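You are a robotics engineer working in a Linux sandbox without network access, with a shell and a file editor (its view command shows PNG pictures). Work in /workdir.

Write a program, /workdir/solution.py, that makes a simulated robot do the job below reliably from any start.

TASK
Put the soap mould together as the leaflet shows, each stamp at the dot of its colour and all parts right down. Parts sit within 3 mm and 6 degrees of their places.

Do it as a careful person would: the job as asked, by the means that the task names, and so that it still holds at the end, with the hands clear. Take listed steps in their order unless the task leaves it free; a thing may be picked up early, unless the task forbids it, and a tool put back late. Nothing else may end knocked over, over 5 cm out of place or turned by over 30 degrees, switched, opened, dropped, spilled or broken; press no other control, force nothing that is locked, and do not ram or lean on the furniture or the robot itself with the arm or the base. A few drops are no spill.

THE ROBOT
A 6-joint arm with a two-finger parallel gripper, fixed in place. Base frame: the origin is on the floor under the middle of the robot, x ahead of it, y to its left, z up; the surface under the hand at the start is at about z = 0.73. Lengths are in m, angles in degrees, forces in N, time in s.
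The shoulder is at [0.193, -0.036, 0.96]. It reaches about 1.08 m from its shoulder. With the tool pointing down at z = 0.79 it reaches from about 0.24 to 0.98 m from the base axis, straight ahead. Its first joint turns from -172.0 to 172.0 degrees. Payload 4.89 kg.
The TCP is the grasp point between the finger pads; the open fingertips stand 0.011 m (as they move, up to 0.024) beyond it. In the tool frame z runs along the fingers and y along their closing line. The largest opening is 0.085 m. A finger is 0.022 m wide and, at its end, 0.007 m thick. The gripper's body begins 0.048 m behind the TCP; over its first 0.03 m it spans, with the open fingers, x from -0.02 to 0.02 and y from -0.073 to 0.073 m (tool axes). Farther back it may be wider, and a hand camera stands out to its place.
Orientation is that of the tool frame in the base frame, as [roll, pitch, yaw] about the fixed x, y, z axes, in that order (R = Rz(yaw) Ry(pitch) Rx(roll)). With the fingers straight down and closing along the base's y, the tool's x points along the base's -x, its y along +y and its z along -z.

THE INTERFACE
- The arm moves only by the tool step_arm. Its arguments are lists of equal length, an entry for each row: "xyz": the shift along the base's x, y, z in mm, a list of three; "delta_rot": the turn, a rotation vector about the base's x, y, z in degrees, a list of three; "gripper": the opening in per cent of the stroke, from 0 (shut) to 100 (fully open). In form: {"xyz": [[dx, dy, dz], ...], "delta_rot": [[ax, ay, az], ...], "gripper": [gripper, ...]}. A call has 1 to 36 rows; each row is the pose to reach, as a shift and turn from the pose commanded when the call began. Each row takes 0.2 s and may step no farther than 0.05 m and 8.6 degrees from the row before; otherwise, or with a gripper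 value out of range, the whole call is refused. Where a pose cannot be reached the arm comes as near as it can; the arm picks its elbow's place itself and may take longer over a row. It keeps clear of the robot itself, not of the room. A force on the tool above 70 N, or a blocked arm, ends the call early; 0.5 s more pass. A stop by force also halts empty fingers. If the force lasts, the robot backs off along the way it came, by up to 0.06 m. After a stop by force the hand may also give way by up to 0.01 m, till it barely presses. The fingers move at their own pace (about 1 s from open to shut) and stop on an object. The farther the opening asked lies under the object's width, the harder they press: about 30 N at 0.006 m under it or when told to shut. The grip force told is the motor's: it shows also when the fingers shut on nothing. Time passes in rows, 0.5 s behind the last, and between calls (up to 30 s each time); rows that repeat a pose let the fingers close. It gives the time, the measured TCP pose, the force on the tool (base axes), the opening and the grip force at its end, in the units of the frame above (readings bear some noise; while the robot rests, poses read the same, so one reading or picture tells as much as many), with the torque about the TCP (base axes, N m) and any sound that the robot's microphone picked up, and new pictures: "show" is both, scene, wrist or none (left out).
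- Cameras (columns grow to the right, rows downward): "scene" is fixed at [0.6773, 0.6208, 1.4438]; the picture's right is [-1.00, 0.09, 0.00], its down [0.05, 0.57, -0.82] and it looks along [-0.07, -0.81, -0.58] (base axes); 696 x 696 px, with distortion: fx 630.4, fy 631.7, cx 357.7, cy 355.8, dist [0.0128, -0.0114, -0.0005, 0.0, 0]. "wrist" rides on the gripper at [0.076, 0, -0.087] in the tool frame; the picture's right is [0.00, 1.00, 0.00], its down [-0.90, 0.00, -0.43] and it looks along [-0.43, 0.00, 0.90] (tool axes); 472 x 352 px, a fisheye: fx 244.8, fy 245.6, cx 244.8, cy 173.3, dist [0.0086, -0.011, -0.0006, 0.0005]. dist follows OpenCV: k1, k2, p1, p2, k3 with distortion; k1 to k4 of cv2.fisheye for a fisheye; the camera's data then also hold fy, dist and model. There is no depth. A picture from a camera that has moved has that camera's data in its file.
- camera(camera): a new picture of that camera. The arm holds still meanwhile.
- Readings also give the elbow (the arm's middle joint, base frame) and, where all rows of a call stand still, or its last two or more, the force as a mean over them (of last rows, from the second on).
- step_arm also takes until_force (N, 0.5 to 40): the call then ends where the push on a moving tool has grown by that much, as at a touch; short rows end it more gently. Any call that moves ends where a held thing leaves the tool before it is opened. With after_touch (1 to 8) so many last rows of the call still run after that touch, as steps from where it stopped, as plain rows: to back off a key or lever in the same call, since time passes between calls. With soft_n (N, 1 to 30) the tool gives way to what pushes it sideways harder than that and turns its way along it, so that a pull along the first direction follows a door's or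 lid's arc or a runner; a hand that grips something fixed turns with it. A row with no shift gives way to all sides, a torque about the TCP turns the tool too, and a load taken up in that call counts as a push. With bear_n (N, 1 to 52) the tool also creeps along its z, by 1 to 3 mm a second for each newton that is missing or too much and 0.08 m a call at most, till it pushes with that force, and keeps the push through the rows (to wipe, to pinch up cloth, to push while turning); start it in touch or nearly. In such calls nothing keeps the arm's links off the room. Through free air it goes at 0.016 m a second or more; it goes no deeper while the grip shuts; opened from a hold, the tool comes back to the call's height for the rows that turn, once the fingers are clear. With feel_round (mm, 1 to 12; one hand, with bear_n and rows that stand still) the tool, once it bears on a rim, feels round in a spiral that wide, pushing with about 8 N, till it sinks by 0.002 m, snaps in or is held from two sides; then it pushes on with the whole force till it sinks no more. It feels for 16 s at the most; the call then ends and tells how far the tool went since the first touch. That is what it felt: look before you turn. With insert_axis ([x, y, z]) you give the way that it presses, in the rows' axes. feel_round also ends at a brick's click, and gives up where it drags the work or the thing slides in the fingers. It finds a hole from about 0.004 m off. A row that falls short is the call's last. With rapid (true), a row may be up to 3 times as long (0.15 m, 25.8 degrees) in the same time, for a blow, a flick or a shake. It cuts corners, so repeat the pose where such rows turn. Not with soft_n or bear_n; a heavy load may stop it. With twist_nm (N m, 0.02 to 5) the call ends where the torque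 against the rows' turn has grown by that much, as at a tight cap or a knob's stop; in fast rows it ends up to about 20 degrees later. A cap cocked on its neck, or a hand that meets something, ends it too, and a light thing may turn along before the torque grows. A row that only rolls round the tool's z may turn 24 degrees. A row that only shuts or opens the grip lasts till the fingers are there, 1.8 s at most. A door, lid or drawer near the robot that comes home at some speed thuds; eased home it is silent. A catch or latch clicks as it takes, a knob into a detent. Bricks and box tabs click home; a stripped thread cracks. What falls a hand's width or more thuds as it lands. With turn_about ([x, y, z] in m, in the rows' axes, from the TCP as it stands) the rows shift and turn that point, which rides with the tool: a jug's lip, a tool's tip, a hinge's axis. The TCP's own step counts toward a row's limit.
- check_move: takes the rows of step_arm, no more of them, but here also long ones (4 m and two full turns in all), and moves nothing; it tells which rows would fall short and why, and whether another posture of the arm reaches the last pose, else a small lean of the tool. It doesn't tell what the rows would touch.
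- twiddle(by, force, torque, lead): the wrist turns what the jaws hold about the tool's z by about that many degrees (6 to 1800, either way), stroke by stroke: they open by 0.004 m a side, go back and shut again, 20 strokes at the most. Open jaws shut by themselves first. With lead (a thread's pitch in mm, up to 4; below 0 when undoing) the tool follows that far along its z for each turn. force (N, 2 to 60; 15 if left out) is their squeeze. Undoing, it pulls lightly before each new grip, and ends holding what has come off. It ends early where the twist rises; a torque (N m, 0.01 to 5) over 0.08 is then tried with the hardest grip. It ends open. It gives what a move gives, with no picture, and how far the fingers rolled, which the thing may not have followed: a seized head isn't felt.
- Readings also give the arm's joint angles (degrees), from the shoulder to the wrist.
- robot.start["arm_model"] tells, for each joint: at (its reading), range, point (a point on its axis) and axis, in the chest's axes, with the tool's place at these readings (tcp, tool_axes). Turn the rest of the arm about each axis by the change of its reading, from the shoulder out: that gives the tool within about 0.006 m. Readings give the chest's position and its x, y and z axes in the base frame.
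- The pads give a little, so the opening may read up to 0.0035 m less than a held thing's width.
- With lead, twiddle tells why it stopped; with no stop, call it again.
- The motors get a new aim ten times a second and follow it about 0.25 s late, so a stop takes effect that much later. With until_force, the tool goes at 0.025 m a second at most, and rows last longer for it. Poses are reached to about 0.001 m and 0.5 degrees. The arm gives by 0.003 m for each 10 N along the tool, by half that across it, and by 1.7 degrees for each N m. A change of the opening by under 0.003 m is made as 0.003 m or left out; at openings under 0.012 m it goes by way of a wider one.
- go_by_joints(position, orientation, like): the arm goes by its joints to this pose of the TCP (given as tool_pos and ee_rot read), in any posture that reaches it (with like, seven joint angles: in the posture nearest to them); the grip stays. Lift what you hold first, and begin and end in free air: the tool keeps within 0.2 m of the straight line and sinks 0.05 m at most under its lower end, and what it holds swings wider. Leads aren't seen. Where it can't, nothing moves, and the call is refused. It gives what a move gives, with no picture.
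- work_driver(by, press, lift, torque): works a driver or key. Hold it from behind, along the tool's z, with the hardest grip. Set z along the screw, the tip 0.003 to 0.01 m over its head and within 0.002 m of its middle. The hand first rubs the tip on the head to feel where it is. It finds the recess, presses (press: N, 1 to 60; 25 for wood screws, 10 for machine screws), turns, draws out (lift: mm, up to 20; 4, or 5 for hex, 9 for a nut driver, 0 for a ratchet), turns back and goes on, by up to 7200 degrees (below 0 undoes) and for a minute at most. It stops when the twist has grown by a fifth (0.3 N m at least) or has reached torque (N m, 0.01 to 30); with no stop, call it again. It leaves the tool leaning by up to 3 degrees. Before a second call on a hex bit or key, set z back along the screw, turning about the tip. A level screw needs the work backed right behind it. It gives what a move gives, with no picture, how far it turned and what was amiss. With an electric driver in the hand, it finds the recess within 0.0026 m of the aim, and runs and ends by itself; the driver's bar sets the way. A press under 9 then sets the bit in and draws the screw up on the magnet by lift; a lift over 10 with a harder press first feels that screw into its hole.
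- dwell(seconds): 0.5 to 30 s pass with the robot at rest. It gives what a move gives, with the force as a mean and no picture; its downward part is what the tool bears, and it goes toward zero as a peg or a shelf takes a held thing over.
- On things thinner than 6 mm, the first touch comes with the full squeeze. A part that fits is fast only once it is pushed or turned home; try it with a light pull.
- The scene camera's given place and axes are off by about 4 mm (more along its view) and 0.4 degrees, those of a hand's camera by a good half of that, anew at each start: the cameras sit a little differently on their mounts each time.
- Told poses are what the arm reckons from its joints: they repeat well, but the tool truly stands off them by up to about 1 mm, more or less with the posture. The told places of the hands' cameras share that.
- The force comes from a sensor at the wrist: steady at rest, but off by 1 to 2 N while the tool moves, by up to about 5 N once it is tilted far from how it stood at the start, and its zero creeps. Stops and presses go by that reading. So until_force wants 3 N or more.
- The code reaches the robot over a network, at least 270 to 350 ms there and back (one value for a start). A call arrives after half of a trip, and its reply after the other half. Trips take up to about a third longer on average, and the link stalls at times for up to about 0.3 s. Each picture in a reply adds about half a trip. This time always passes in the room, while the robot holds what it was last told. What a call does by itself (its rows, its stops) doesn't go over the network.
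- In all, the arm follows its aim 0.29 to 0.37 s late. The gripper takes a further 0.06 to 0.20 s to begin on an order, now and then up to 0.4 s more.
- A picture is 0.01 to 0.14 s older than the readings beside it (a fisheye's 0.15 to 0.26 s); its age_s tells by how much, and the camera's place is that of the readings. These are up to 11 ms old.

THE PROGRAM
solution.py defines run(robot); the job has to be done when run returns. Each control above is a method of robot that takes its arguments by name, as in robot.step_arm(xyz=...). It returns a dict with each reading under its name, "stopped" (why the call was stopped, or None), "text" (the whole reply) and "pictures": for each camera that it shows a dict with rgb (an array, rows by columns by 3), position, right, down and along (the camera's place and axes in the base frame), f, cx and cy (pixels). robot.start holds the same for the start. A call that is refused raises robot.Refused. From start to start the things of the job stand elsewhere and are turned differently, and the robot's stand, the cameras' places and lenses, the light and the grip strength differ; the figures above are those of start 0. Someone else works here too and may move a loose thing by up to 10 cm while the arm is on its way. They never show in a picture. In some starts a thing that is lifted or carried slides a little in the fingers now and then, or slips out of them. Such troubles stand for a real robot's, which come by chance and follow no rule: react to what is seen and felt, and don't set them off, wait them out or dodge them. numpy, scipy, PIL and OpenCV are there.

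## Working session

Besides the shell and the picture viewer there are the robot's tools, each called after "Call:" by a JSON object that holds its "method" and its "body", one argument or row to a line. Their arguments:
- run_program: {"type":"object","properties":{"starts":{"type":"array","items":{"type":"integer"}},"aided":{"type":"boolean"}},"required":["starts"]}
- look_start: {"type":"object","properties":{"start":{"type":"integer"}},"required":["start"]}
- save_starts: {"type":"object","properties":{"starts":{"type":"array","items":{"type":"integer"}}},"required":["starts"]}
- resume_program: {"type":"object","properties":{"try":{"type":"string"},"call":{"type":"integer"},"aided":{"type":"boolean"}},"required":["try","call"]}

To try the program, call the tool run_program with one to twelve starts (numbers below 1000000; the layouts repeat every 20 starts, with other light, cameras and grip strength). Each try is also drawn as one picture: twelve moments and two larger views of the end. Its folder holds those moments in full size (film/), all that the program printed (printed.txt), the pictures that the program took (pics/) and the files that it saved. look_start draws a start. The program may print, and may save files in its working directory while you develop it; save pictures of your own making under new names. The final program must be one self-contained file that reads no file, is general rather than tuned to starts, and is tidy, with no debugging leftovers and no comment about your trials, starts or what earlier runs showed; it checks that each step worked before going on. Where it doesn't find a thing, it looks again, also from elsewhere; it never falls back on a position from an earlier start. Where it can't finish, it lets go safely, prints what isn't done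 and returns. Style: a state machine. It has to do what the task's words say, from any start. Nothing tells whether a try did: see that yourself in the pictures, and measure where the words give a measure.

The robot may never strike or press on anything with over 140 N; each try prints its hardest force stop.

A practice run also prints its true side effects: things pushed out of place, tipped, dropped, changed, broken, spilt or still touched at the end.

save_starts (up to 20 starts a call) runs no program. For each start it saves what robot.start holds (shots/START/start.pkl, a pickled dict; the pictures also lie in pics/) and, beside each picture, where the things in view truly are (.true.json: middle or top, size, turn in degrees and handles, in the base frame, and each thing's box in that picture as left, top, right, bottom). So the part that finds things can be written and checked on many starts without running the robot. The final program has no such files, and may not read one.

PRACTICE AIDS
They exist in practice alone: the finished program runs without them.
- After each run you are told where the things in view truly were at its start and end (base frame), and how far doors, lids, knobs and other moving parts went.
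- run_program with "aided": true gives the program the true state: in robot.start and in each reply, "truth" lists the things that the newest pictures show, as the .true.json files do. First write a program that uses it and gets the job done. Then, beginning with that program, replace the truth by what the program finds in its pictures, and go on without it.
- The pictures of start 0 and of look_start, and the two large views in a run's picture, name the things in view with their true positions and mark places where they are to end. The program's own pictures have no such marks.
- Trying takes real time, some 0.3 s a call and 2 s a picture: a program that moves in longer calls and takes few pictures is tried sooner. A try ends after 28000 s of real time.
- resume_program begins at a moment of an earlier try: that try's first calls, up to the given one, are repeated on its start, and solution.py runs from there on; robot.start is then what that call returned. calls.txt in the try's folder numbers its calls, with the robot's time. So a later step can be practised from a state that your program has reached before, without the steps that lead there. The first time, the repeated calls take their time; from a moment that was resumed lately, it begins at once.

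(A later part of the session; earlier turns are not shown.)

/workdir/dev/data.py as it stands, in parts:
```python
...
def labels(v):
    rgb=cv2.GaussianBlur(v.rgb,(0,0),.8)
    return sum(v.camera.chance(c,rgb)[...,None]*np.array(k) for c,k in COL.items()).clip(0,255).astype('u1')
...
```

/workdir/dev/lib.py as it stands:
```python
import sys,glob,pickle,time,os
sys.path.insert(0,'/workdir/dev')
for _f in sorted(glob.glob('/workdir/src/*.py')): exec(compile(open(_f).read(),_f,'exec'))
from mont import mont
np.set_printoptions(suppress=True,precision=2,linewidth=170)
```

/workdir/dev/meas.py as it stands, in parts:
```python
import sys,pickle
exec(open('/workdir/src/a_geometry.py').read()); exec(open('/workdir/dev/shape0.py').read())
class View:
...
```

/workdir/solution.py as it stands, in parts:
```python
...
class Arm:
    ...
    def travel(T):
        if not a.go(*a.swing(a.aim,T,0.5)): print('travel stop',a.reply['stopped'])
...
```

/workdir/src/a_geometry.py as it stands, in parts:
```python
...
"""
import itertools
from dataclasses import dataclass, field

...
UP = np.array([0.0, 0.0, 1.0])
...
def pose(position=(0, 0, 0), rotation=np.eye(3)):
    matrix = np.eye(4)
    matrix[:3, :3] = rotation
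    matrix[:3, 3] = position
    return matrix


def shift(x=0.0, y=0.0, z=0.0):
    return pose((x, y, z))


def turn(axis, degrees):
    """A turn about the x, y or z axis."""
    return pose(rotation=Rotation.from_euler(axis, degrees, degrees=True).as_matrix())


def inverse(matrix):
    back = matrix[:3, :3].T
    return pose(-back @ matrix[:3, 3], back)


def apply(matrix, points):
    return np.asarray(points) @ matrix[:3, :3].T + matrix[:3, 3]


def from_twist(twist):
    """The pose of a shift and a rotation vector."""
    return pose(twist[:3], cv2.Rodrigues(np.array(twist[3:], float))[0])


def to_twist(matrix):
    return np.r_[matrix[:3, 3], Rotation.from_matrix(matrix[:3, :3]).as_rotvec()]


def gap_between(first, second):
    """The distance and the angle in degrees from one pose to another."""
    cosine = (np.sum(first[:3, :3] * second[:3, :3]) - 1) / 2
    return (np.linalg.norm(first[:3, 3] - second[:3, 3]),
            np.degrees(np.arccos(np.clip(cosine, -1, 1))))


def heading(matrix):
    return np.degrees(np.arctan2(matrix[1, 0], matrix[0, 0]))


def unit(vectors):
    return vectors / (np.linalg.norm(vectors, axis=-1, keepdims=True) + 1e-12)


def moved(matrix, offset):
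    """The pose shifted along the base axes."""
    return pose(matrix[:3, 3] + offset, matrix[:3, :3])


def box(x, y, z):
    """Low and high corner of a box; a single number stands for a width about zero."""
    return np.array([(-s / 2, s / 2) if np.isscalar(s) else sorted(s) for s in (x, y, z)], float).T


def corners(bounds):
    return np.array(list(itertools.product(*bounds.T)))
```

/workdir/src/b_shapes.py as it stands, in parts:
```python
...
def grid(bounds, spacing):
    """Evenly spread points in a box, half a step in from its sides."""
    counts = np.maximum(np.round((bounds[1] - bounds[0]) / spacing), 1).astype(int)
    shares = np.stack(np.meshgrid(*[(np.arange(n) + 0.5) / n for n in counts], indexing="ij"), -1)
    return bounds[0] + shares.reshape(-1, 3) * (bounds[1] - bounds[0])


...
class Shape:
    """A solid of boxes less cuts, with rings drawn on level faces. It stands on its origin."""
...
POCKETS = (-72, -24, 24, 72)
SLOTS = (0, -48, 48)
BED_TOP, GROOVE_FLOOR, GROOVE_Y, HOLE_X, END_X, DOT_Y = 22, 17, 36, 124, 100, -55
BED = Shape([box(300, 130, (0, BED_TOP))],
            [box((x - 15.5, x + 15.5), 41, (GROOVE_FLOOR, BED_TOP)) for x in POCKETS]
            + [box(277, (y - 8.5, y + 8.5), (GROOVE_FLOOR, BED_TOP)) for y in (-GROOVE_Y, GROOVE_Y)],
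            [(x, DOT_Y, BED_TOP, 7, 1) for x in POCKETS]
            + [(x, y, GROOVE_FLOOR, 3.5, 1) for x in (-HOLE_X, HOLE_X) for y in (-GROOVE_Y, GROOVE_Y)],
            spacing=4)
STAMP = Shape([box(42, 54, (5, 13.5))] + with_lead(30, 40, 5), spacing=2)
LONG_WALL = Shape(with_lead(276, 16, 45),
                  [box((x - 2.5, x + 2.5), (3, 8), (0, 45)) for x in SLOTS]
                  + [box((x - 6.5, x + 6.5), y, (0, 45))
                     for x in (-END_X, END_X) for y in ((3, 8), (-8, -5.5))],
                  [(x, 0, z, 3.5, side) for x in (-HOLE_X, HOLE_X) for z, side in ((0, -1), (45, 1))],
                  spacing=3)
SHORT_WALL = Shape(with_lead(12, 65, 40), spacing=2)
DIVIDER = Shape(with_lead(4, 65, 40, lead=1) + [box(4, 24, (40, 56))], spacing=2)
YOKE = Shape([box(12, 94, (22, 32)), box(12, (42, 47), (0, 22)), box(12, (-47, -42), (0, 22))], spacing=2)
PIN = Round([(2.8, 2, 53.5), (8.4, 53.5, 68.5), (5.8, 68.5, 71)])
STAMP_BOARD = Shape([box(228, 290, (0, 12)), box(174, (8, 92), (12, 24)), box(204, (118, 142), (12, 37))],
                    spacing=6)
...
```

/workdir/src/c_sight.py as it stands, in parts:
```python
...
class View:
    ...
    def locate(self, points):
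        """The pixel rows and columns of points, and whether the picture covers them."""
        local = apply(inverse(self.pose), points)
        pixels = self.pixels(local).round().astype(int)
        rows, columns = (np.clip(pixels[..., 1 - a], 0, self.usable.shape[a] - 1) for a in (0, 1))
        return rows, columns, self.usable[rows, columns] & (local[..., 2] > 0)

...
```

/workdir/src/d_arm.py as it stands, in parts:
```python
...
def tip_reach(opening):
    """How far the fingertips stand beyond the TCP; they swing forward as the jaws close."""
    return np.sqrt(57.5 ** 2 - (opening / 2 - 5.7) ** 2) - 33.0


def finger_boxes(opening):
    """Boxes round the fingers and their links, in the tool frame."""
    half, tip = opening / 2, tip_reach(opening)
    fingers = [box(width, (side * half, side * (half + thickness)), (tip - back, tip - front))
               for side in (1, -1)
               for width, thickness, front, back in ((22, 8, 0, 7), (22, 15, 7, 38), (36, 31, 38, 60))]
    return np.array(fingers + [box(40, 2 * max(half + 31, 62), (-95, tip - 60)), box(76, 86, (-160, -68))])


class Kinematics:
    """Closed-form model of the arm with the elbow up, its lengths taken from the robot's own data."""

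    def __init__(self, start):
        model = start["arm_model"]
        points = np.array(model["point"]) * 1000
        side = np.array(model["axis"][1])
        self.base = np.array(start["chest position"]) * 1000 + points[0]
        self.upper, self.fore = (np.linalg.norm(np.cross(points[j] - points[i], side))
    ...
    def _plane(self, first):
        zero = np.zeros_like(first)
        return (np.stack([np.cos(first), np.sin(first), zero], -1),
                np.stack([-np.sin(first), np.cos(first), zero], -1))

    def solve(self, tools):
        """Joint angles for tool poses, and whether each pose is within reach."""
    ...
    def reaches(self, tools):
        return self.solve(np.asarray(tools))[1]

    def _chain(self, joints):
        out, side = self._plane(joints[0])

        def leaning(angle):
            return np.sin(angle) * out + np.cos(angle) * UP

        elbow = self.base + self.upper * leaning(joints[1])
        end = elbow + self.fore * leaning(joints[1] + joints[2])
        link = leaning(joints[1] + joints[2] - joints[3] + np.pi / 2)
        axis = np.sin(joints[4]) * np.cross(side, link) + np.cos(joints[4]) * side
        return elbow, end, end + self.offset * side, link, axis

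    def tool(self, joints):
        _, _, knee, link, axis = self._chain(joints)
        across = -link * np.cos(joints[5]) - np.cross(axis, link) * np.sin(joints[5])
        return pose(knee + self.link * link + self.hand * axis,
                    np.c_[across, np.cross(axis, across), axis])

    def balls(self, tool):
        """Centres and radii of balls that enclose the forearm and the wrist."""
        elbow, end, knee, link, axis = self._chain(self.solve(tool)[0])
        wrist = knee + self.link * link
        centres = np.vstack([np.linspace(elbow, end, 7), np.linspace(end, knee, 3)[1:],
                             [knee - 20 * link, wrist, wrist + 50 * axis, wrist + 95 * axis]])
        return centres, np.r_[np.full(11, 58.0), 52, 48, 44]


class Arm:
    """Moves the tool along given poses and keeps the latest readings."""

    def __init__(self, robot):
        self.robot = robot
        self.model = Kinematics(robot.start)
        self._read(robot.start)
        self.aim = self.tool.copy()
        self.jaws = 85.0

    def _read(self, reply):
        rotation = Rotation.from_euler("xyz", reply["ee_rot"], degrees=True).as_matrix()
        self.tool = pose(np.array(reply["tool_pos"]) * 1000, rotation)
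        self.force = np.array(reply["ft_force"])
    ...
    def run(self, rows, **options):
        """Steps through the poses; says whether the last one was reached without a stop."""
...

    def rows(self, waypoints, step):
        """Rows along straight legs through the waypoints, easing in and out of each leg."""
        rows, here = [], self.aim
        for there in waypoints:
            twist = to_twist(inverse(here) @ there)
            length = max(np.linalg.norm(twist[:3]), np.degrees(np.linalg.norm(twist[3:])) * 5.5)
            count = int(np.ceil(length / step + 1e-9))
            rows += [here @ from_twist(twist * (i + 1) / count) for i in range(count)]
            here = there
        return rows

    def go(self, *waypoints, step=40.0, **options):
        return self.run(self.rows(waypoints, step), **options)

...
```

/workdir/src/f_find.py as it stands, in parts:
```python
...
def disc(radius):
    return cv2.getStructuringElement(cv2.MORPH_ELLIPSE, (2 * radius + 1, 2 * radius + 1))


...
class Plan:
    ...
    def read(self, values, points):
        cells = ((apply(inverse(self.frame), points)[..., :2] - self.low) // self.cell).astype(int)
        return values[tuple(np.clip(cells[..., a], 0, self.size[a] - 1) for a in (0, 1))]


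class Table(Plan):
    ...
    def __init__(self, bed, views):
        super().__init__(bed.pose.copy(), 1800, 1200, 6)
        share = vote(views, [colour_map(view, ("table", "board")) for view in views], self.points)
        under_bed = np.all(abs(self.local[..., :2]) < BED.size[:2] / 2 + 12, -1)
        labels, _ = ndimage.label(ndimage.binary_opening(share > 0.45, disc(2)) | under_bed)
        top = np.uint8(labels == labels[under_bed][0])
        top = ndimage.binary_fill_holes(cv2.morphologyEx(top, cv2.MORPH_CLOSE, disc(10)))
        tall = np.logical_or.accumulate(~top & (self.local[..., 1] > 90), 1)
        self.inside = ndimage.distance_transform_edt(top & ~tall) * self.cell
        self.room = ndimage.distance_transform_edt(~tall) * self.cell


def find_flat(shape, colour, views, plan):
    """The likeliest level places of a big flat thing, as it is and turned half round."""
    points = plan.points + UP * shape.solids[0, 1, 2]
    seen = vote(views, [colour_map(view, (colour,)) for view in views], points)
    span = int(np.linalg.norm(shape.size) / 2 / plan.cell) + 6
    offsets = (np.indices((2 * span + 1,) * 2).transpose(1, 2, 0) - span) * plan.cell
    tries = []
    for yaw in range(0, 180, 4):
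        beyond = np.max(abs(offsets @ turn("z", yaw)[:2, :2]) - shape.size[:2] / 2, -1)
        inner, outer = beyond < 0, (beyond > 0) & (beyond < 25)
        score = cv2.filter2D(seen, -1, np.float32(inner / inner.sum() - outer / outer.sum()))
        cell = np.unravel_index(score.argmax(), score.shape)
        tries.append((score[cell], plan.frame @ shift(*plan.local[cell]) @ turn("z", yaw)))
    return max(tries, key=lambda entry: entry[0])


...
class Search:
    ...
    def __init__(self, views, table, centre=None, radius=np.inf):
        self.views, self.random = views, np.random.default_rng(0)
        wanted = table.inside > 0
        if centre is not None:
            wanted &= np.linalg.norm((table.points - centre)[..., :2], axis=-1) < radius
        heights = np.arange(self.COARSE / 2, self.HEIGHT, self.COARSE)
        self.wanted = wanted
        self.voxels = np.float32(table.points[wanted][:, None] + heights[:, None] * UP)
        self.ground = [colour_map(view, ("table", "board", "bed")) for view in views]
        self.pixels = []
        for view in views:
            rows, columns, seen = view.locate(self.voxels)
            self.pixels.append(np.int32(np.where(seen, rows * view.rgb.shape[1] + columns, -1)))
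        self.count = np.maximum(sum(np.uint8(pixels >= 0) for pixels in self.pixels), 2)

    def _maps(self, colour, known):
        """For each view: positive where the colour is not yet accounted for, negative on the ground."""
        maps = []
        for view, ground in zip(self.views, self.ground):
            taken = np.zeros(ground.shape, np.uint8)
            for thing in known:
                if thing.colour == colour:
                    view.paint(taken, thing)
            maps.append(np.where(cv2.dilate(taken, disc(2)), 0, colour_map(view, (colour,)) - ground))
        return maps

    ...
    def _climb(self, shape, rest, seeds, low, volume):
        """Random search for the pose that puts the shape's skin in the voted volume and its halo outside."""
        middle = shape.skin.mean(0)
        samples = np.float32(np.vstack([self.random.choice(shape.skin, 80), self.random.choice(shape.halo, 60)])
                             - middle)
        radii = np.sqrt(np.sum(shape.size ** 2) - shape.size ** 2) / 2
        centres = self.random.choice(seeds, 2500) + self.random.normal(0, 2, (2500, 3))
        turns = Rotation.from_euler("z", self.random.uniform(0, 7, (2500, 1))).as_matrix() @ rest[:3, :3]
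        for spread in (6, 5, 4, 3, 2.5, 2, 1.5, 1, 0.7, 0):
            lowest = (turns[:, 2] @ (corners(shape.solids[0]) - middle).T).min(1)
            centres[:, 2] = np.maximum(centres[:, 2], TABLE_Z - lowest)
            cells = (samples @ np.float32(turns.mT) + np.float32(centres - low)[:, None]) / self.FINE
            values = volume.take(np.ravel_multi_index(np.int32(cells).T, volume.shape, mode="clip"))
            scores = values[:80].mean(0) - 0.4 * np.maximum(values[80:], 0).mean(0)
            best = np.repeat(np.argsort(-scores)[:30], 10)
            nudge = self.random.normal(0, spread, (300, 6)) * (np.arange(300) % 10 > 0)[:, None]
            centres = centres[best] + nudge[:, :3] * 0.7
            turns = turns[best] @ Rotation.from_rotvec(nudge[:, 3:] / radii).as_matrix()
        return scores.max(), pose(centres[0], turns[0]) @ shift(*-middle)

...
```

View /workdir/dev/a.png

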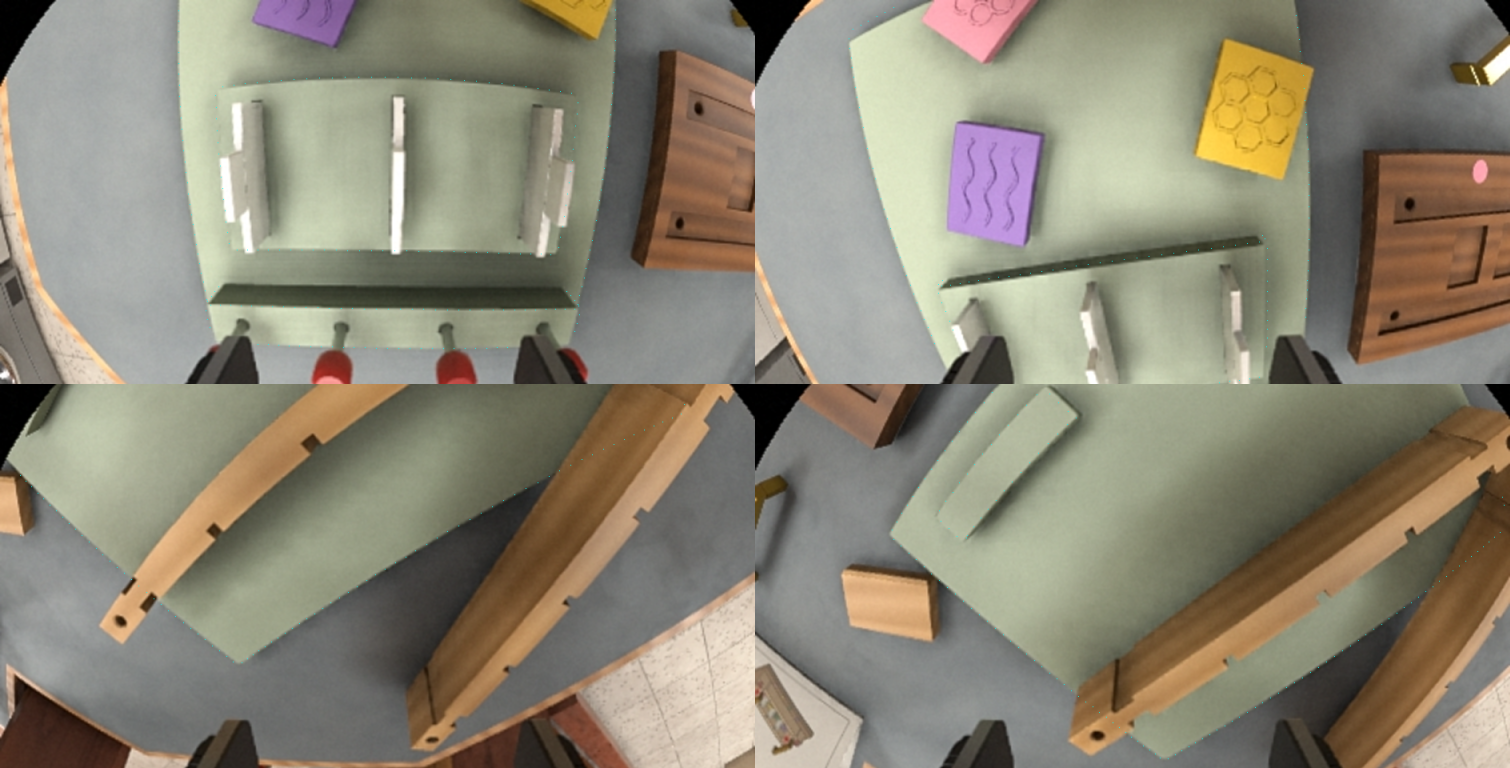

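```bash
cd /workdir && python3 - <<'E'
s=open('src/b_shapes.py').read()
i=s.index('STAMP_BOARD = ')
s=s[:i]+'''STAMP_BOARD = Shape([box(230, 290, (0, 12)), box(170, (10, 90), (12, 26)), box(200, (118, 142), (12, 37))],
                    spacing=6)
WALL_BOARD = Shape([box(230, 290, (0, 12))]
                   + [box((75, 95), (y - 40, y + 40), (12, 24)) for y in (-70, 70)], spacing=6)
'''
open('src/b_shapes.py','w').write(s)

s=open('src/a_geometry.py').read()
s=s.replace("import itertools\nfrom dataclasses import dataclass, field","import functools\nimport itertools\nfrom dataclasses import dataclass")
s=s.replace('''def corners(bounds):
    return np.array(list(itertools.product(*bounds.T)))
''','''def corners(bounds):
    """The corners of a box or of several."""
    ends = np.array(list(itertools.product((0, 1), repeat=3)))
    return bounds[..., ends, [0, 1, 2]].reshape(-1, 3)


def transposed(matrices):
    return matrices.swapaxes(-1, -2)


def apply_each(poses, points):
    return points @ transposed(poses[:, :3, :3]) + poses[:, None, :3, 3]
''')
s=s.replace('''    """The pose shifted along the base axes."""
    return pose(matrix[:3, 3] + offset, matrix[:3, :3])''','''    """The pose, or poses, shifted along the base axes."""
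    shifted = matrix.copy()
    shifted[..., :3, 3] += offset
    return shifted''')
open('src/a_geometry.py','w').write(s)

s=open('src/d_arm.py').read()
a=s.index('def finger_boxes'); b=s.index('class Kinematics')
s=s[:a]+'''def finger_boxes(opening, closed=None):
    """Boxes in the tool frame round the gripper, or round all that it sweeps while closing so far."""
    closed = opening if closed is None else closed
    inner, outer, tip, drawn_back = closed / 2, opening / 2, tip_reach(closed), tip_reach(opening)
    fingers = [box(width, (side * inner, side * (outer + thickness)), (drawn_back - back, tip - front))
               for width, thickness, front, back in ((22, 8, 0, 7), (22, 15, 6, 38), (36, 31, 38, 60))
               for side in (1, -1)]
    return np.array(fingers + [box(40, 2 * max(outer + 31, 62), (-95, tip - 62)), box(76, 86, (-160, -68))])


def hand_boxes(opening, closed=None, approach=0.0):
    """The gripper with its camera and its plug, drawn out backward by the length of an approach."""
    boxes = np.vstack([finger_boxes(opening, closed),
                       [box((38, 90), 30, (-135, -79)), box((-70, -38), 38, (-170, -100))]])
    boxes[:, 0, 2] -= approach
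    return boxes


'''+s[b:]
a=s.index('    def _chain'); b=s.index('class Arm')
s=s[:a]+'''    def _chain(self, joints):
        out, side = self._plane(joints[:, 0])
        _, second, bend, fourth, fifth, _ = joints.T[..., None]

        def leaning(angle):
            return np.sin(angle) * out + np.cos(angle) * UP

        elbow = self.base + self.upper * leaning(second)
        end = elbow + self.fore * leaning(second + bend)
        link = leaning(second + bend - fourth + np.pi / 2)
        axis = np.sin(fifth) * np.cross(side, link) + np.cos(fifth) * side
        return elbow, end, end + self.offset * side, link, axis

    def tools(self, joints):
        _, _, knee, link, axis = self._chain(joints)
        across = -link * np.cos(joints[:, 5:]) - np.cross(axis, link) * np.sin(joints[:, 5:])
        tools = np.tile(np.eye(4), (len(joints), 1, 1))
        tools[:, :3] = np.stack([across, np.cross(axis, across), axis,
                                 knee + self.link * link + self.hand * axis], -1)
        return tools

    def balls(self, tools):
        """For each tool pose the centres of balls that enclose the forearm and the wrist, and their radii."""
        elbow, end, knee, link, axis = self._chain(self.solve(tools)[0])
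        wrist = knee + self.link * link
        centres = np.stack([*np.linspace(elbow, end, 7), (end + knee) / 2, knee, knee - 20 * link,
                            wrist, wrist + 50 * axis, wrist + 95 * axis], 1)
        return centres, np.r_[np.full(10, 58.0), 52, 48, 44]

    def swing(self, start, end):
        """Close-set poses from start to end, nearly on a line, with the wrist turning as its joints allow."""
        first, last = self.solve(np.array([start, end]))[0]
        count = int(max(gap_between(start, end)[0] / 15, np.degrees(abs(last - first).max()) / 3)) + 1
        shares = np.arange(1, count + 1)[:, None] / count
        tools = self.tools(first + shares * (last - first))
        line = start[:3, 3] + shares * (end[:3, 3] - start[:3, 3])
        tools = moved(tools, (line - tools[:, :3, 3]) * (0.5, 0.5, 1))
        tools[-1] = end
        return tools


'''+s[b:]
a=s.index('    def rows(self'); 
s=s[:a]+'''    def go(self, target, step=20.0, **options):
        return self.run(straight(self.aim, target, step), **options)

    def follow(self, path):
        """Goes along close-set poses in the longest rows that are allowed."""
        rows, last = [], self.aim
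        for here, ahead in zip(path, [*path[1:], None]):
            if ahead is None or np.any(np.array(gap_between(last, ahead)) > (40, 7.5)):
                rows += straight(last, here, 44)
                last = here
        return self.run(rows)

    def set_jaws(self, opening):
        self.jaws = float(np.clip(opening, 0, 85))
        self.run([self.aim] * 2)
'''
s=s.replace('''class Arm:''','''def straight(start, end, step):
    """Poses on the straight way to the end, so many mm apart; a degree counts as 5.5 mm."""
    twist = to_twist(inverse(start) @ end)
    length = max(np.linalg.norm(twist[:3]), np.degrees(np.linalg.norm(twist[3:])) * 5.5)
    count = int(length / step) + 1
    return [start @ from_twist(twist * (i + 1) / count) for i in range(count)]


class Arm:''')
open('src/d_arm.py','w').write(s)
E
cat > src/e_kit.py <<'E'


# ---------------------------------------------------------------- the kit

TABLE_Z = 730.0
STAND, FLIPPED, ON_X, ON_Y = np.eye(4), turn("x", 180), turn("y", 90), turn("x", 90)
ON_EITHER_X, ON_EITHER_Y = (ON_X, ON_X.T), (ON_Y, ON_Y.T)
HALF_TURNS = (STAND, turn("z", 180))


def about(height, rotation):
    """A turn about a point on the z axis."""
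    return shift(z=height) @ rotation @ shift(z=-height)


@dataclass
class Kind:
    name: str
    rests: tuple = (STAND,)        # the ways it may be found lying
    twins: tuple = ()              # turns that leave it looking nearly the same
    stands: tuple = ()             # the ways it may be set down on the table
    grips: tuple = ()              # blocks of it that the jaws may take, and across which axis
    symmetries: tuple = HALF_TURNS
    entry: float = 0.0             # how deep it goes into its seat
    weight: float = 0.2


KINDS = {
    BED: Kind("mould bed"),
    STAMP_BOARD: Kind("stamp board"),
    WALL_BOARD: Kind("wall board"),
    STAMP: Kind("stamp", (STAND, ON_X, ON_Y), [about(9.25, FLIPPED)],
                (STAND, *ON_EITHER_X, FLIPPED), [(STAMP.solids[0], 1), (STAMP.solids[0], 0)],
                entry=5),
    LONG_WALL: Kind("long wall", (STAND, ON_Y), [about(22.5, turn(axis, 180)) for axis in "xyz"],
                    (STAND, *ON_EITHER_X, *ON_EITHER_Y), [(LONG_WALL.bounds, 1), (LONG_WALL.bounds, 2)],
                    symmetries=(STAND,), entry=5, weight=1.5),
    SHORT_WALL: Kind("short wall", (STAND, ON_X, ON_Y), [about(20, FLIPPED)],
                     (STAND, *ON_EITHER_Y, *ON_EITHER_X), [(SHORT_WALL.bounds, axis) for axis in range(3)],
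                     entry=40),
    DIVIDER: Kind("divider", (STAND, ON_X, ON_Y, FLIPPED), (), ON_EITHER_X,
                  [(box(4, 24, (20, 56)), 0), (DIVIDER.solids[0], 0),
                   (DIVIDER.solids[0], 1), (DIVIDER.solids[2], 1)], entry=40),
    YOKE: Kind("yoke", (STAND, ON_X, ON_Y, FLIPPED), (), (STAND, *ON_EITHER_Y, *ON_EITHER_X),
               [(YOKE.solids[0], 0), (YOKE.solids[0], 2)], entry=22, weight=1.0),
    PIN: Kind("pin", (STAND, ON_Y), (), (ON_Y,), [(box(16.8, 10, (53.5, 69)), 0)],
              symmetries=[turn("z", angle) for angle in range(0, 360, 30)], entry=53.5),
}
STAMP_COLOURS = ("purple", "green", "yellow", "pink")
KIT = [(LONG_WALL, "wood", 2), *((STAMP, colour, 1) for colour in STAMP_COLOURS),
       (SHORT_WALL, "wood", 2), (YOKE, "yellow", 2), (PIN, "red", 4), (DIVIDER, "white", 3)]
RACK_PLACES = ([(DIVIDER, "white", shift(x, 50, 12)) for x in (-65, 0, 65)]
               + [(PIN, "red", shift(x, 130, 12)) for x in (-81, -27, 27, 81)])


@dataclass(eq=False)
class Seat:
    """A part's place on the bed, and the step of the leaflet that fills it."""
    step: int
    shape: Shape
    colour: str
    place: np.ndarray
    part: Thing = None

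    @property
    def name(self):
        return (self.colour + " " if self.shape is STAMP else "") + KINDS[self.shape].name

    def poses(self, bed):
        return bed.pose @ self.place @ np.array(KINDS[self.shape].symmetries)

    def misfit(self, part, bed):
        """How far (mm, degrees) the part is from this seat."""
        poses = self.poses(bed)
        distance = np.linalg.norm(part.centre - part.at(poses[0]).centre)
        if self.shape is PIN:
            return distance, np.degrees(np.arccos(min(part.pose[2, 2], 1)))
        return distance, min(gap_between(part.pose, place)[1] for place in poses)


def leaflet(dots):
    """The seats in the leaflet's order, given the colours of the dots along the bed."""
    wall_top = GROOVE_FLOOR + LONG_WALL.size[2]
    steps = [
        [(STAMP, colour, shift(x, 0, GROOVE_FLOOR)) for x, colour in zip(POCKETS, dots)],
        [(LONG_WALL, "wood", turn("z", angle) @ shift(0, -GROOVE_Y, GROOVE_FLOOR)) for angle in (180, 0)],
        [(PIN, "red", shift(x, y, wall_top - KINDS[PIN].entry))
         for y in (GROOVE_Y, -GROOVE_Y) for x in (-HOLE_X, HOLE_X)],
        [(SHORT_WALL, "wood", shift(x, 0, BED_TOP)) for x in (-END_X, END_X)],
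        [(DIVIDER, "white", shift(x, 0, BED_TOP)) for x in SLOTS],
        [(YOKE, "yellow", shift(x, 0, wall_top - KINDS[YOKE].entry)) for x in (-END_X, END_X)],
    ]
    return [Seat(number, *seat) for number, step in enumerate(steps) for seat in step]
E
cat > src/g_plan.py <<'E'


# ---------------------------------------------------------------- room to move

AMPLE = 25.0        # gaps are not told apart beyond this
APPROACH = 45.0     # the hand comes in and leaves along its fingers from this far
OVERHEAD = 828.0    # what travels stays above this height, clear of all that stands on the table


def box_gaps(poses, own, other):
    """The least gap between boxes at each pose and other boxes, along the best separating axis."""
    turns, axes = poses[:, :3, :3], np.broadcast_to(np.eye(3), (len(poses), 3, 3))
    crossed = np.cross(axes[:, :, None], transposed(turns)[:, None]).reshape(-1, 9, 3)
    axes = transposed(np.concatenate([axes, transposed(turns), unit(crossed + 1e-6)], 1))
    apart = (apply_each(poses, own.mean(1)) @ axes)[:, :, None] - (other.mean(1) @ axes)[:, None]
    spans = ((np.ptp(own, axis=1) @ abs(transposed(turns) @ axes))[:, :, None]
             + (np.ptp(other, axis=1) @ abs(axes))[:, None])
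    return (abs(apart) - spans / 2).max(3).min((1, 2))


def ball_gaps(centres, radii, boxes):
    """The least gap between each row of balls and the boxes."""
    outside = np.maximum(abs(centres[:, :, None] - boxes.mean(1)) - np.ptp(boxes, axis=1) / 2, 0)
    return (np.linalg.norm(outside, axis=3).min(2) - radii).min(1)


class Space:
    """The room that the table, the tall things behind it and the things on it leave."""

    def __init__(self, model, table, things):
        self.model, self.table, self.things = model, table, things

    def _tall_gap(self, points, radii=0.0):
        return (self.table.read(self.table.room, points) - radii - 15).min(1) if self.table else AMPLE

    def thing_gaps(self, poses, boxes):
        points = apply_each(poses, corners(boxes))
        low, high, gaps = points.min(1) - AMPLE, points.max(1) + AMPLE, np.full(len(poses), AMPLE)
        for thing in self.things:
            extent = apply(thing.pose, corners(thing.shape.bounds))
            near = np.flatnonzero(np.all((low < extent.max(0)) & (high > extent.min(0)), 1))
            for rows in np.array_split(near, len(near) // 500 + 1):
                gaps[rows] = np.minimum(gaps[rows],
                                        box_gaps(inverse(thing.pose) @ poses[rows], boxes, thing.shape.solids))
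        return np.minimum(gaps, self._tall_gap(points))

    def gaps(self, poses, boxes):
        return np.minimum(self.thing_gaps(poses, boxes), lowest(poses, boxes) - TABLE_Z)

    def arm_clear(self, tools, held=None):
        """Whether the arm reaches each pose with its wrist and forearm clear of everything."""
        centres, radii = self.model.balls(tools)
        gaps = np.minimum((centres[..., 2] - radii).min(1) - TABLE_Z, self._tall_gap(centres, radii))
        for thing in self.things:
            gaps = np.minimum(gaps, ball_gaps(apply(inverse(thing.pose), centres), radii, thing.shape.bounds[None]))
        if held:
            local = np.einsum("nij,nkj->nki", np.linalg.inv(tools @ held.pose)[:, :3, :3],
                              centres - (tools @ held.pose)[:, None, :3, 3])
            gaps = np.minimum(gaps, ball_gaps(local, radii, held.shape.bounds[None]))
        return self.model.reaches(tools) & (gaps > 10)

    def _raised(self, tool, height):
        """The pose raised to the height, and drawn in as far as the arm needs to reach it."""
        inward = unit((self.model.base - tool[:3, 3]) * (1, 1, 0))
        tries = np.array([moved(tool, UP * max(height - tool[2, 3], 0) + inward * d) for d in range(0, 300, 15)])
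        return tries[self.model.reaches(tries).argmax()]

    def route(self, start, end, opening, held=None):
        """The lowest free way between two poses, or None. A held thing is given in the tool frame."""
        bodies = [(STAND, hand_boxes(opening))] + ([(held.pose, held.shape.solids)] if held else [])

        def least(measure, tools):
            return np.min([measure(tools @ place, boxes) for place, boxes in bodies], 0)

        ends = np.array([start, end])
        margin = min(10, least(self.gaps, ends).min() - 1)
        swing = self.model.swing(start, end)
        overhead = OVERHEAD + np.max(swing[:, 2, 3] - least(lowest, swing))
        nearby = gap_between(start, end)[0] < 50 and gap_between(start, end)[1] < 20
        for height in [0] * int(nearby) + [overhead + extra for extra in (0, 40, 100, 170, 240)]:
            up, over = (self._raised(tool, height) for tool in ends)
            path = np.array([*straight(start, up, 15), *self.model.swing(up, over), *straight(over, end, 15)])
            beyond = np.linalg.norm(path[:, :3, 3] - start[:3, 3], axis=1) > 30
            if least(self.gaps, path).min() > margin and self.arm_clear(path[beyond], held).all():
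                return path
        return None


def lowest(poses, boxes):
    return apply_each(poses, corners(boxes))[..., 2].min(1)


# ---------------------------------------------------------------- grasps

@dataclass
class Grasps:
    """Tool poses in a part's frame that pinch one width of it, with what each costs."""
    tools: np.ndarray
    costs: np.ndarray
    width: float
    opening: float

    def only(self, rows, extra=0.0):
        return Grasps(self.tools[rows], (self.costs + extra)[rows], self.width, self.opening)


@functools.cache
def grasps_of(shape):
    """Every way to pinch the shape with enough of the pads, the hand clear of it."""
    kind, families = KINDS[shape], []
    for block, axis in kind.grips:
        size, axes = block[1] - block[0], np.roll(np.eye(3), 1 - axis, 0)
        width = size[axis]
        steps = np.maximum(size / 10, 2)
        counts = np.where(np.arange(3) == axis, 0, (size / 2 + 4) // steps)
        tips = block.mean(0) + np.array(list(itertools.product(*(
            np.arange(-n, n + 1) * step for n, step in zip(counts, steps)))))
        turns = [pose(rotation=axes.T) @ turn("y", pitch) @ side @ shift(z=-tip_reach(width))
                 for pitch in range(0, 360, 15) for side in HALF_TURNS]
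        tools = np.array([moved(np.array(turns), tip) for tip in tips]).reshape(-1, 4, 4)
        pad = grid(box(22, 0, (tip_reach(width) - 30, tip_reach(width))), 2)
        points = apply_each(np.float32(tools), np.float32(pad))
        touching = np.all((points > block[0]) & (points < block[1]), 2)
        area = touching.sum(1) * 4.0
        middle = np.einsum("nk,nki->ni", touching, points) * 4 / np.maximum(area, 1)[:, None]
        depth = tip_reach(width) - touching @ pad[:, 2] * 4 / np.maximum(area, 1)
        aside = abs(touching @ pad[:, 0]) * 4 / np.maximum(area, 1)
        lever = np.linalg.norm((middle - shape.centre) * np.where(shape.size > 50, 1, 0.2), axis=1)
        costs = (np.maximum(np.log(260 / np.maximum(area, 1)), 0) * 1.5 + np.maximum(depth - 9, 0) / 4
                 + aside / 4 + lever * (0.02 + kind.weight / 50))
        tools, costs = tools[area >= 8], costs[area >= 8]
        hand = hand_boxes(width + 8, approach=APPROACH)
        clear = np.concatenate([(box_gaps(some, hand[:4], shape.solids) > 3)
                                & (box_gaps(some, hand[4:], shape.solids) > 3.9)
                                for some in np.array_split(tools, 12)])
        families.append(Grasps(tools[clear], costs[clear], width, min(width + 16, 85)))
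    return families


def strain(model, tools):
    """What speaks against tool poses: a lean of the hand, and joints near the ends of their travel."""
    joints, reached = model.solve(tools)
    spare = np.degrees(np.minimum(joints - model.limits[:, 0], model.limits[:, 1] - joints)).min(1)
    lean = np.degrees(np.arccos(np.clip(-tools[:, 2, 2], -1, 1)))
    return np.where(reached & (lean < 68), (lean / 35) ** 2 + np.maximum(12 - spare, 0) / 8, np.inf)


def hand_costs(space, tools, width, opening, rise, held=None):
    """What it costs to bring the hand to each pose, work the jaws and lift; infinite where it cannot."""
    model = space.model
    costs = strain(model, tools)
    rows = np.flatnonzero(np.isfinite(costs))
    fine = model.reaches(tools[rows] @ shift(z=-APPROACH)) & model.reaches(moved(tools[rows], UP * rise))
    rows = rows[fine]
    gaps = space.gaps(tools[rows], hand_boxes(opening, width, APPROACH))
    rows, gaps = rows[gaps > 0.6], gaps[gaps > 0.6]
    fine = space.arm_clear(tools[rows])
    result = np.full(len(tools), np.inf)
    result[rows[fine]] = (costs[rows] + np.maximum(1 - gaps / 6, 0) ** 2 * 3)[fine]
    return result


@dataclass
class Move:
    """One transfer of a part: how it is taken, and where it goes. Without a seat it goes on the table."""
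    cost: float
    grasp: np.ndarray
    width: float
    opening: float
    target: np.ndarray
    seat: Seat = None


class Planner:
    """Finds the next transfer on a part's way into one of the seats."""

    def __init__(self, space, bed, seats, whim, random):
        self.space, self.bed, self.seats = space, bed, seats
        self.whim, self.random = whim, random

    def takes(self, part):
        """The grasps that can take the part as it lies."""
        spins = KINDS[PIN].symmetries[:6] if part.shape is PIN else [STAND]
        rise = 40 if part.shape in (PIN, DIVIDER) and part.pose[2, 2] > 0.9 else 20
        found = []
        for family in grasps_of(part.shape):
            tools = np.concatenate([spin @ family.tools for spin in spins])
            costs = np.tile(family.costs, len(spins)) + self.whim * self.random.random(len(tools))
            level = abs((part.pose @ tools)[:, 2, 1]) < (0.3 if part.shape is PIN else 0.75)
            for opening, extra in ((family.opening, 0), (family.width + 6, 1.5)):
                grasps = Grasps(tools[level], costs[level] + extra, family.width, opening)
                more = hand_costs(self.space, part.pose @ grasps.tools, grasps.width, opening, rise)
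                found.append(grasps.only(np.isfinite(more), more))
                level[level] = ~(more < 1.5)
        return [grasps for grasps in found if len(grasps.costs)]

    def _puts(self, part, families, targets, play, rise):
        """For each target pose the best move there, if there is one."""
        moves = [None] * len(targets)
        for grasps in families:
            pitches = np.round(grasps.tools[:, :3, :3].reshape(-1, 9), 2)
            groups = np.unique(pitches, axis=0, return_inverse=True)[1].ravel()
            grasps = grasps.only(np.concatenate([rows[np.argsort(grasps.costs[rows])[:8]] for rows in (
                np.flatnonzero(groups == group) for group in np.unique(groups))]))
            tools = (targets[:, None] @ grasps.tools).reshape(-1, 4, 4)
            costs = hand_costs(self.space, tools, grasps.width, min(grasps.width + play, 85), rise)
            for i, row in enumerate(costs.reshape(len(targets), -1) + grasps.costs):
                if row.min() < (moves[i].cost if moves[i] else np.inf):
                    moves[i] = Move(row.min(), grasps.tools[row.argmin()], grasps.width, grasps.opening, targets[i])
        return moves

    def into_seat(self, part, families):
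        best = None
        for seat in self.seats:
            for move in filter(None, self._puts(part, families, seat.poses(self.bed), 6, KINDS[part.shape].entry + 30)):
                joints = self.space.model.solve(np.array([part.pose, move.target]) @ move.grasp)[0]
                move.cost += abs(joints[1, 5] - joints[0, 5]) / 6 + abs(joints[1, 5]) / 10
                if best is None or move.cost < best.cost:
                    move.seat, best = seat, move
        return best

    def _spots(self, part):
        """Poses in which the part could be set down on the bare table."""
        table, shape = self.space.table, part.shape
        points = table.points[::4, ::4][table.inside[::4, ::4] > 30]
        room = np.minimum(table.read(table.room, points) - 60, 110)
        for thing in self.space.things:
            local = apply(inverse(thing.pose), points + UP * 10)[:, None]
            room = np.minimum(room, ball_gaps(local, 0, thing.shape.bounds[None]))
        worth = room - abs(np.linalg.norm((points - self.space.model.base)[:, :2], axis=1) - 580) / 6
        targets = []
        for _ in range(3):
            point = points[worth.argmax()]
            worth[np.linalg.norm(points - point, axis=1) < 130] = -np.inf
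            for stand, yaw in itertools.product(KINDS[shape].stands, range(0, 360, 30)):
                place = shift(*point) @ turn("z", heading(table.frame) + yaw) @ stand @ shift(*-shape.centre)
                targets.append(moved(place, UP * (TABLE_Z - lowest(place[None], shape.solids)[0])))
        targets = np.array(targets)
        on_table = table.read(table.inside, apply_each(targets, corners(shape.bounds))).min(1) > 12
        return targets[on_table & (self.space.thing_gaps(targets, shape.solids) > 12)]

    def onto_table(self, part, families):
        """The moves that set the part down on the table, grouped by how it then stands, best first."""
        groups = {}
        for move in sorted(filter(None, self._puts(part, families, self._spots(part), 16, 20)),
                           key=lambda move: move.cost):
            groups.setdefault(tuple(move.target[2, :3].round()), []).append(move)
        return list(groups.values())

    def onward(self, part, families, stops):
        """The best move that brings the part into a seat with just so many stops on the table."""
        if not stops or not families:
            return self.into_seat(part, families)
        best = None
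        for group in self.onto_table(part, families):
            for move in group[:5 if stops == 1 else 1]:
                there = part.at(move.target)
                later = self.onward(there, self.takes(there), stops - 1)
                if later:
                    move.cost += later.cost + 3
                    best = move if best is None or move.cost < best.cost else best
        return best

    def plan(self, part, families=None):
        families = self.takes(part) if families is None else families
        for stops in range(3):
            move = self.onward(part, families, stops)
            if move:
                return move
        return None
E
python3 - <<'E'
s=open('/workdir/src/f_find.py').read()
a=s.index("        top = np.uint8(labels"); b=s.index("def find_flat")
s=s[:a]+'''        bare = np.uint8(labels == labels[under_bed][0])
        top = cv2.fillConvexPoly(np.zeros_like(bare), cv2.convexHull(cv2.findNonZero(bare)), 1) > 0
        low = ndimage.binary_fill_holes(cv2.morphologyEx(bare, cv2.MORPH_CLOSE, disc(14)))
        tall = np.logical_or.accumulate(~low & (self.local[..., 1] > 110), 1)
        self.inside = ndimage.distance_transform_edt(top & ~tall) * self.cell
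        self.room = ndimage.distance_transform_edt(~tall) * self.cell

    def mask(self, view):
        """The pixels of a view that have the table top behind them."""
        rows, columns, seen = view.locate(self.points[self.inside > 0])
        mask = np.zeros(view.usable.shape, np.uint8)
        mask[rows[seen], columns[seen]] = 1
        return cv2.morphologyEx(mask, cv2.MORPH_CLOSE, disc(12))


'''+s[b:]
s=s.replace('''        self.pixels = []
''','''        self.on_table = [table.mask(view) for view in views]
        self.pixels = []
''')
s=s.replace('''        for view, ground in zip(self.views, self.ground):
            taken = np.zeros(ground.shape, np.uint8)
''','''        for view, ground, on_table in zip(self.views, self.ground, self.on_table):
            taken = 1 - on_table if colour in ("wood", "white") else np.zeros_like(on_table)
''')
s=s.replace("np.float32(turns.mT)","np.float32(transposed(turns))")
s=s.replace('''            lowest = (turns[:, 2] @ (corners(shape.solids[0]) - middle).T).min(1)
            centres[:, 2] = np.maximum(centres[:, 2], TABLE_Z - lowest)''','''            below = (turns[:, 2] @ (corners(shape.solids) - middle).T).min(1)
            centres[:, 2] = np.maximum(centres[:, 2], TABLE_Z - below)''')
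open('/workdir/src/f_find.py','w').write(s)
E
cat > dev/t_plan.py <<'E'
exec(open('/workdir/dev/data.py').read())
for sh in KINDS:
    if KINDS[sh].grips:
        t=time.time(); g=grasps_of(sh); print(KINDS[sh].name,[(f.width,len(f.costs),round(f.costs.min(),2)) for f in g],round(time.time()-t,2))
E
python3 dev/t_plan.py
```

```text
stamp [(np.float64(54.0), 4144, np.float64(0.45)), (np.float64(42.0), 4160, np.float64(0.46))] 0.12
long wall [(np.float64(16.0), 3278, np.float64(0.14)), (np.float64(45.0), 4100, np.float64(0.0))] 0.15
short wall [(np.float64(12.0), 5784, np.float64(0.06)), (np.float64(65.0), 5844, np.float64(0.0)), (np.float64(40.0), 5020, np.float64(0.0))] 0.21
divider [(np.float64(4.0), 6758, np.float64(0.01)), (np.float64(4.0), 5688, np.float64(0.05)), (np.float64(65.0), 3420, np.float64(1.5)), (np.float64(24.0), 826, np.float64(3.14))] 0.26
yoke [(np.float64(12.0), 3624, np.float64(0.33)), (np.float64(10.0), 1744, np.float64(0.09))] 0.13
pin [(np.float64(16.8), 3568, np.float64(1.32))] 0.05
```

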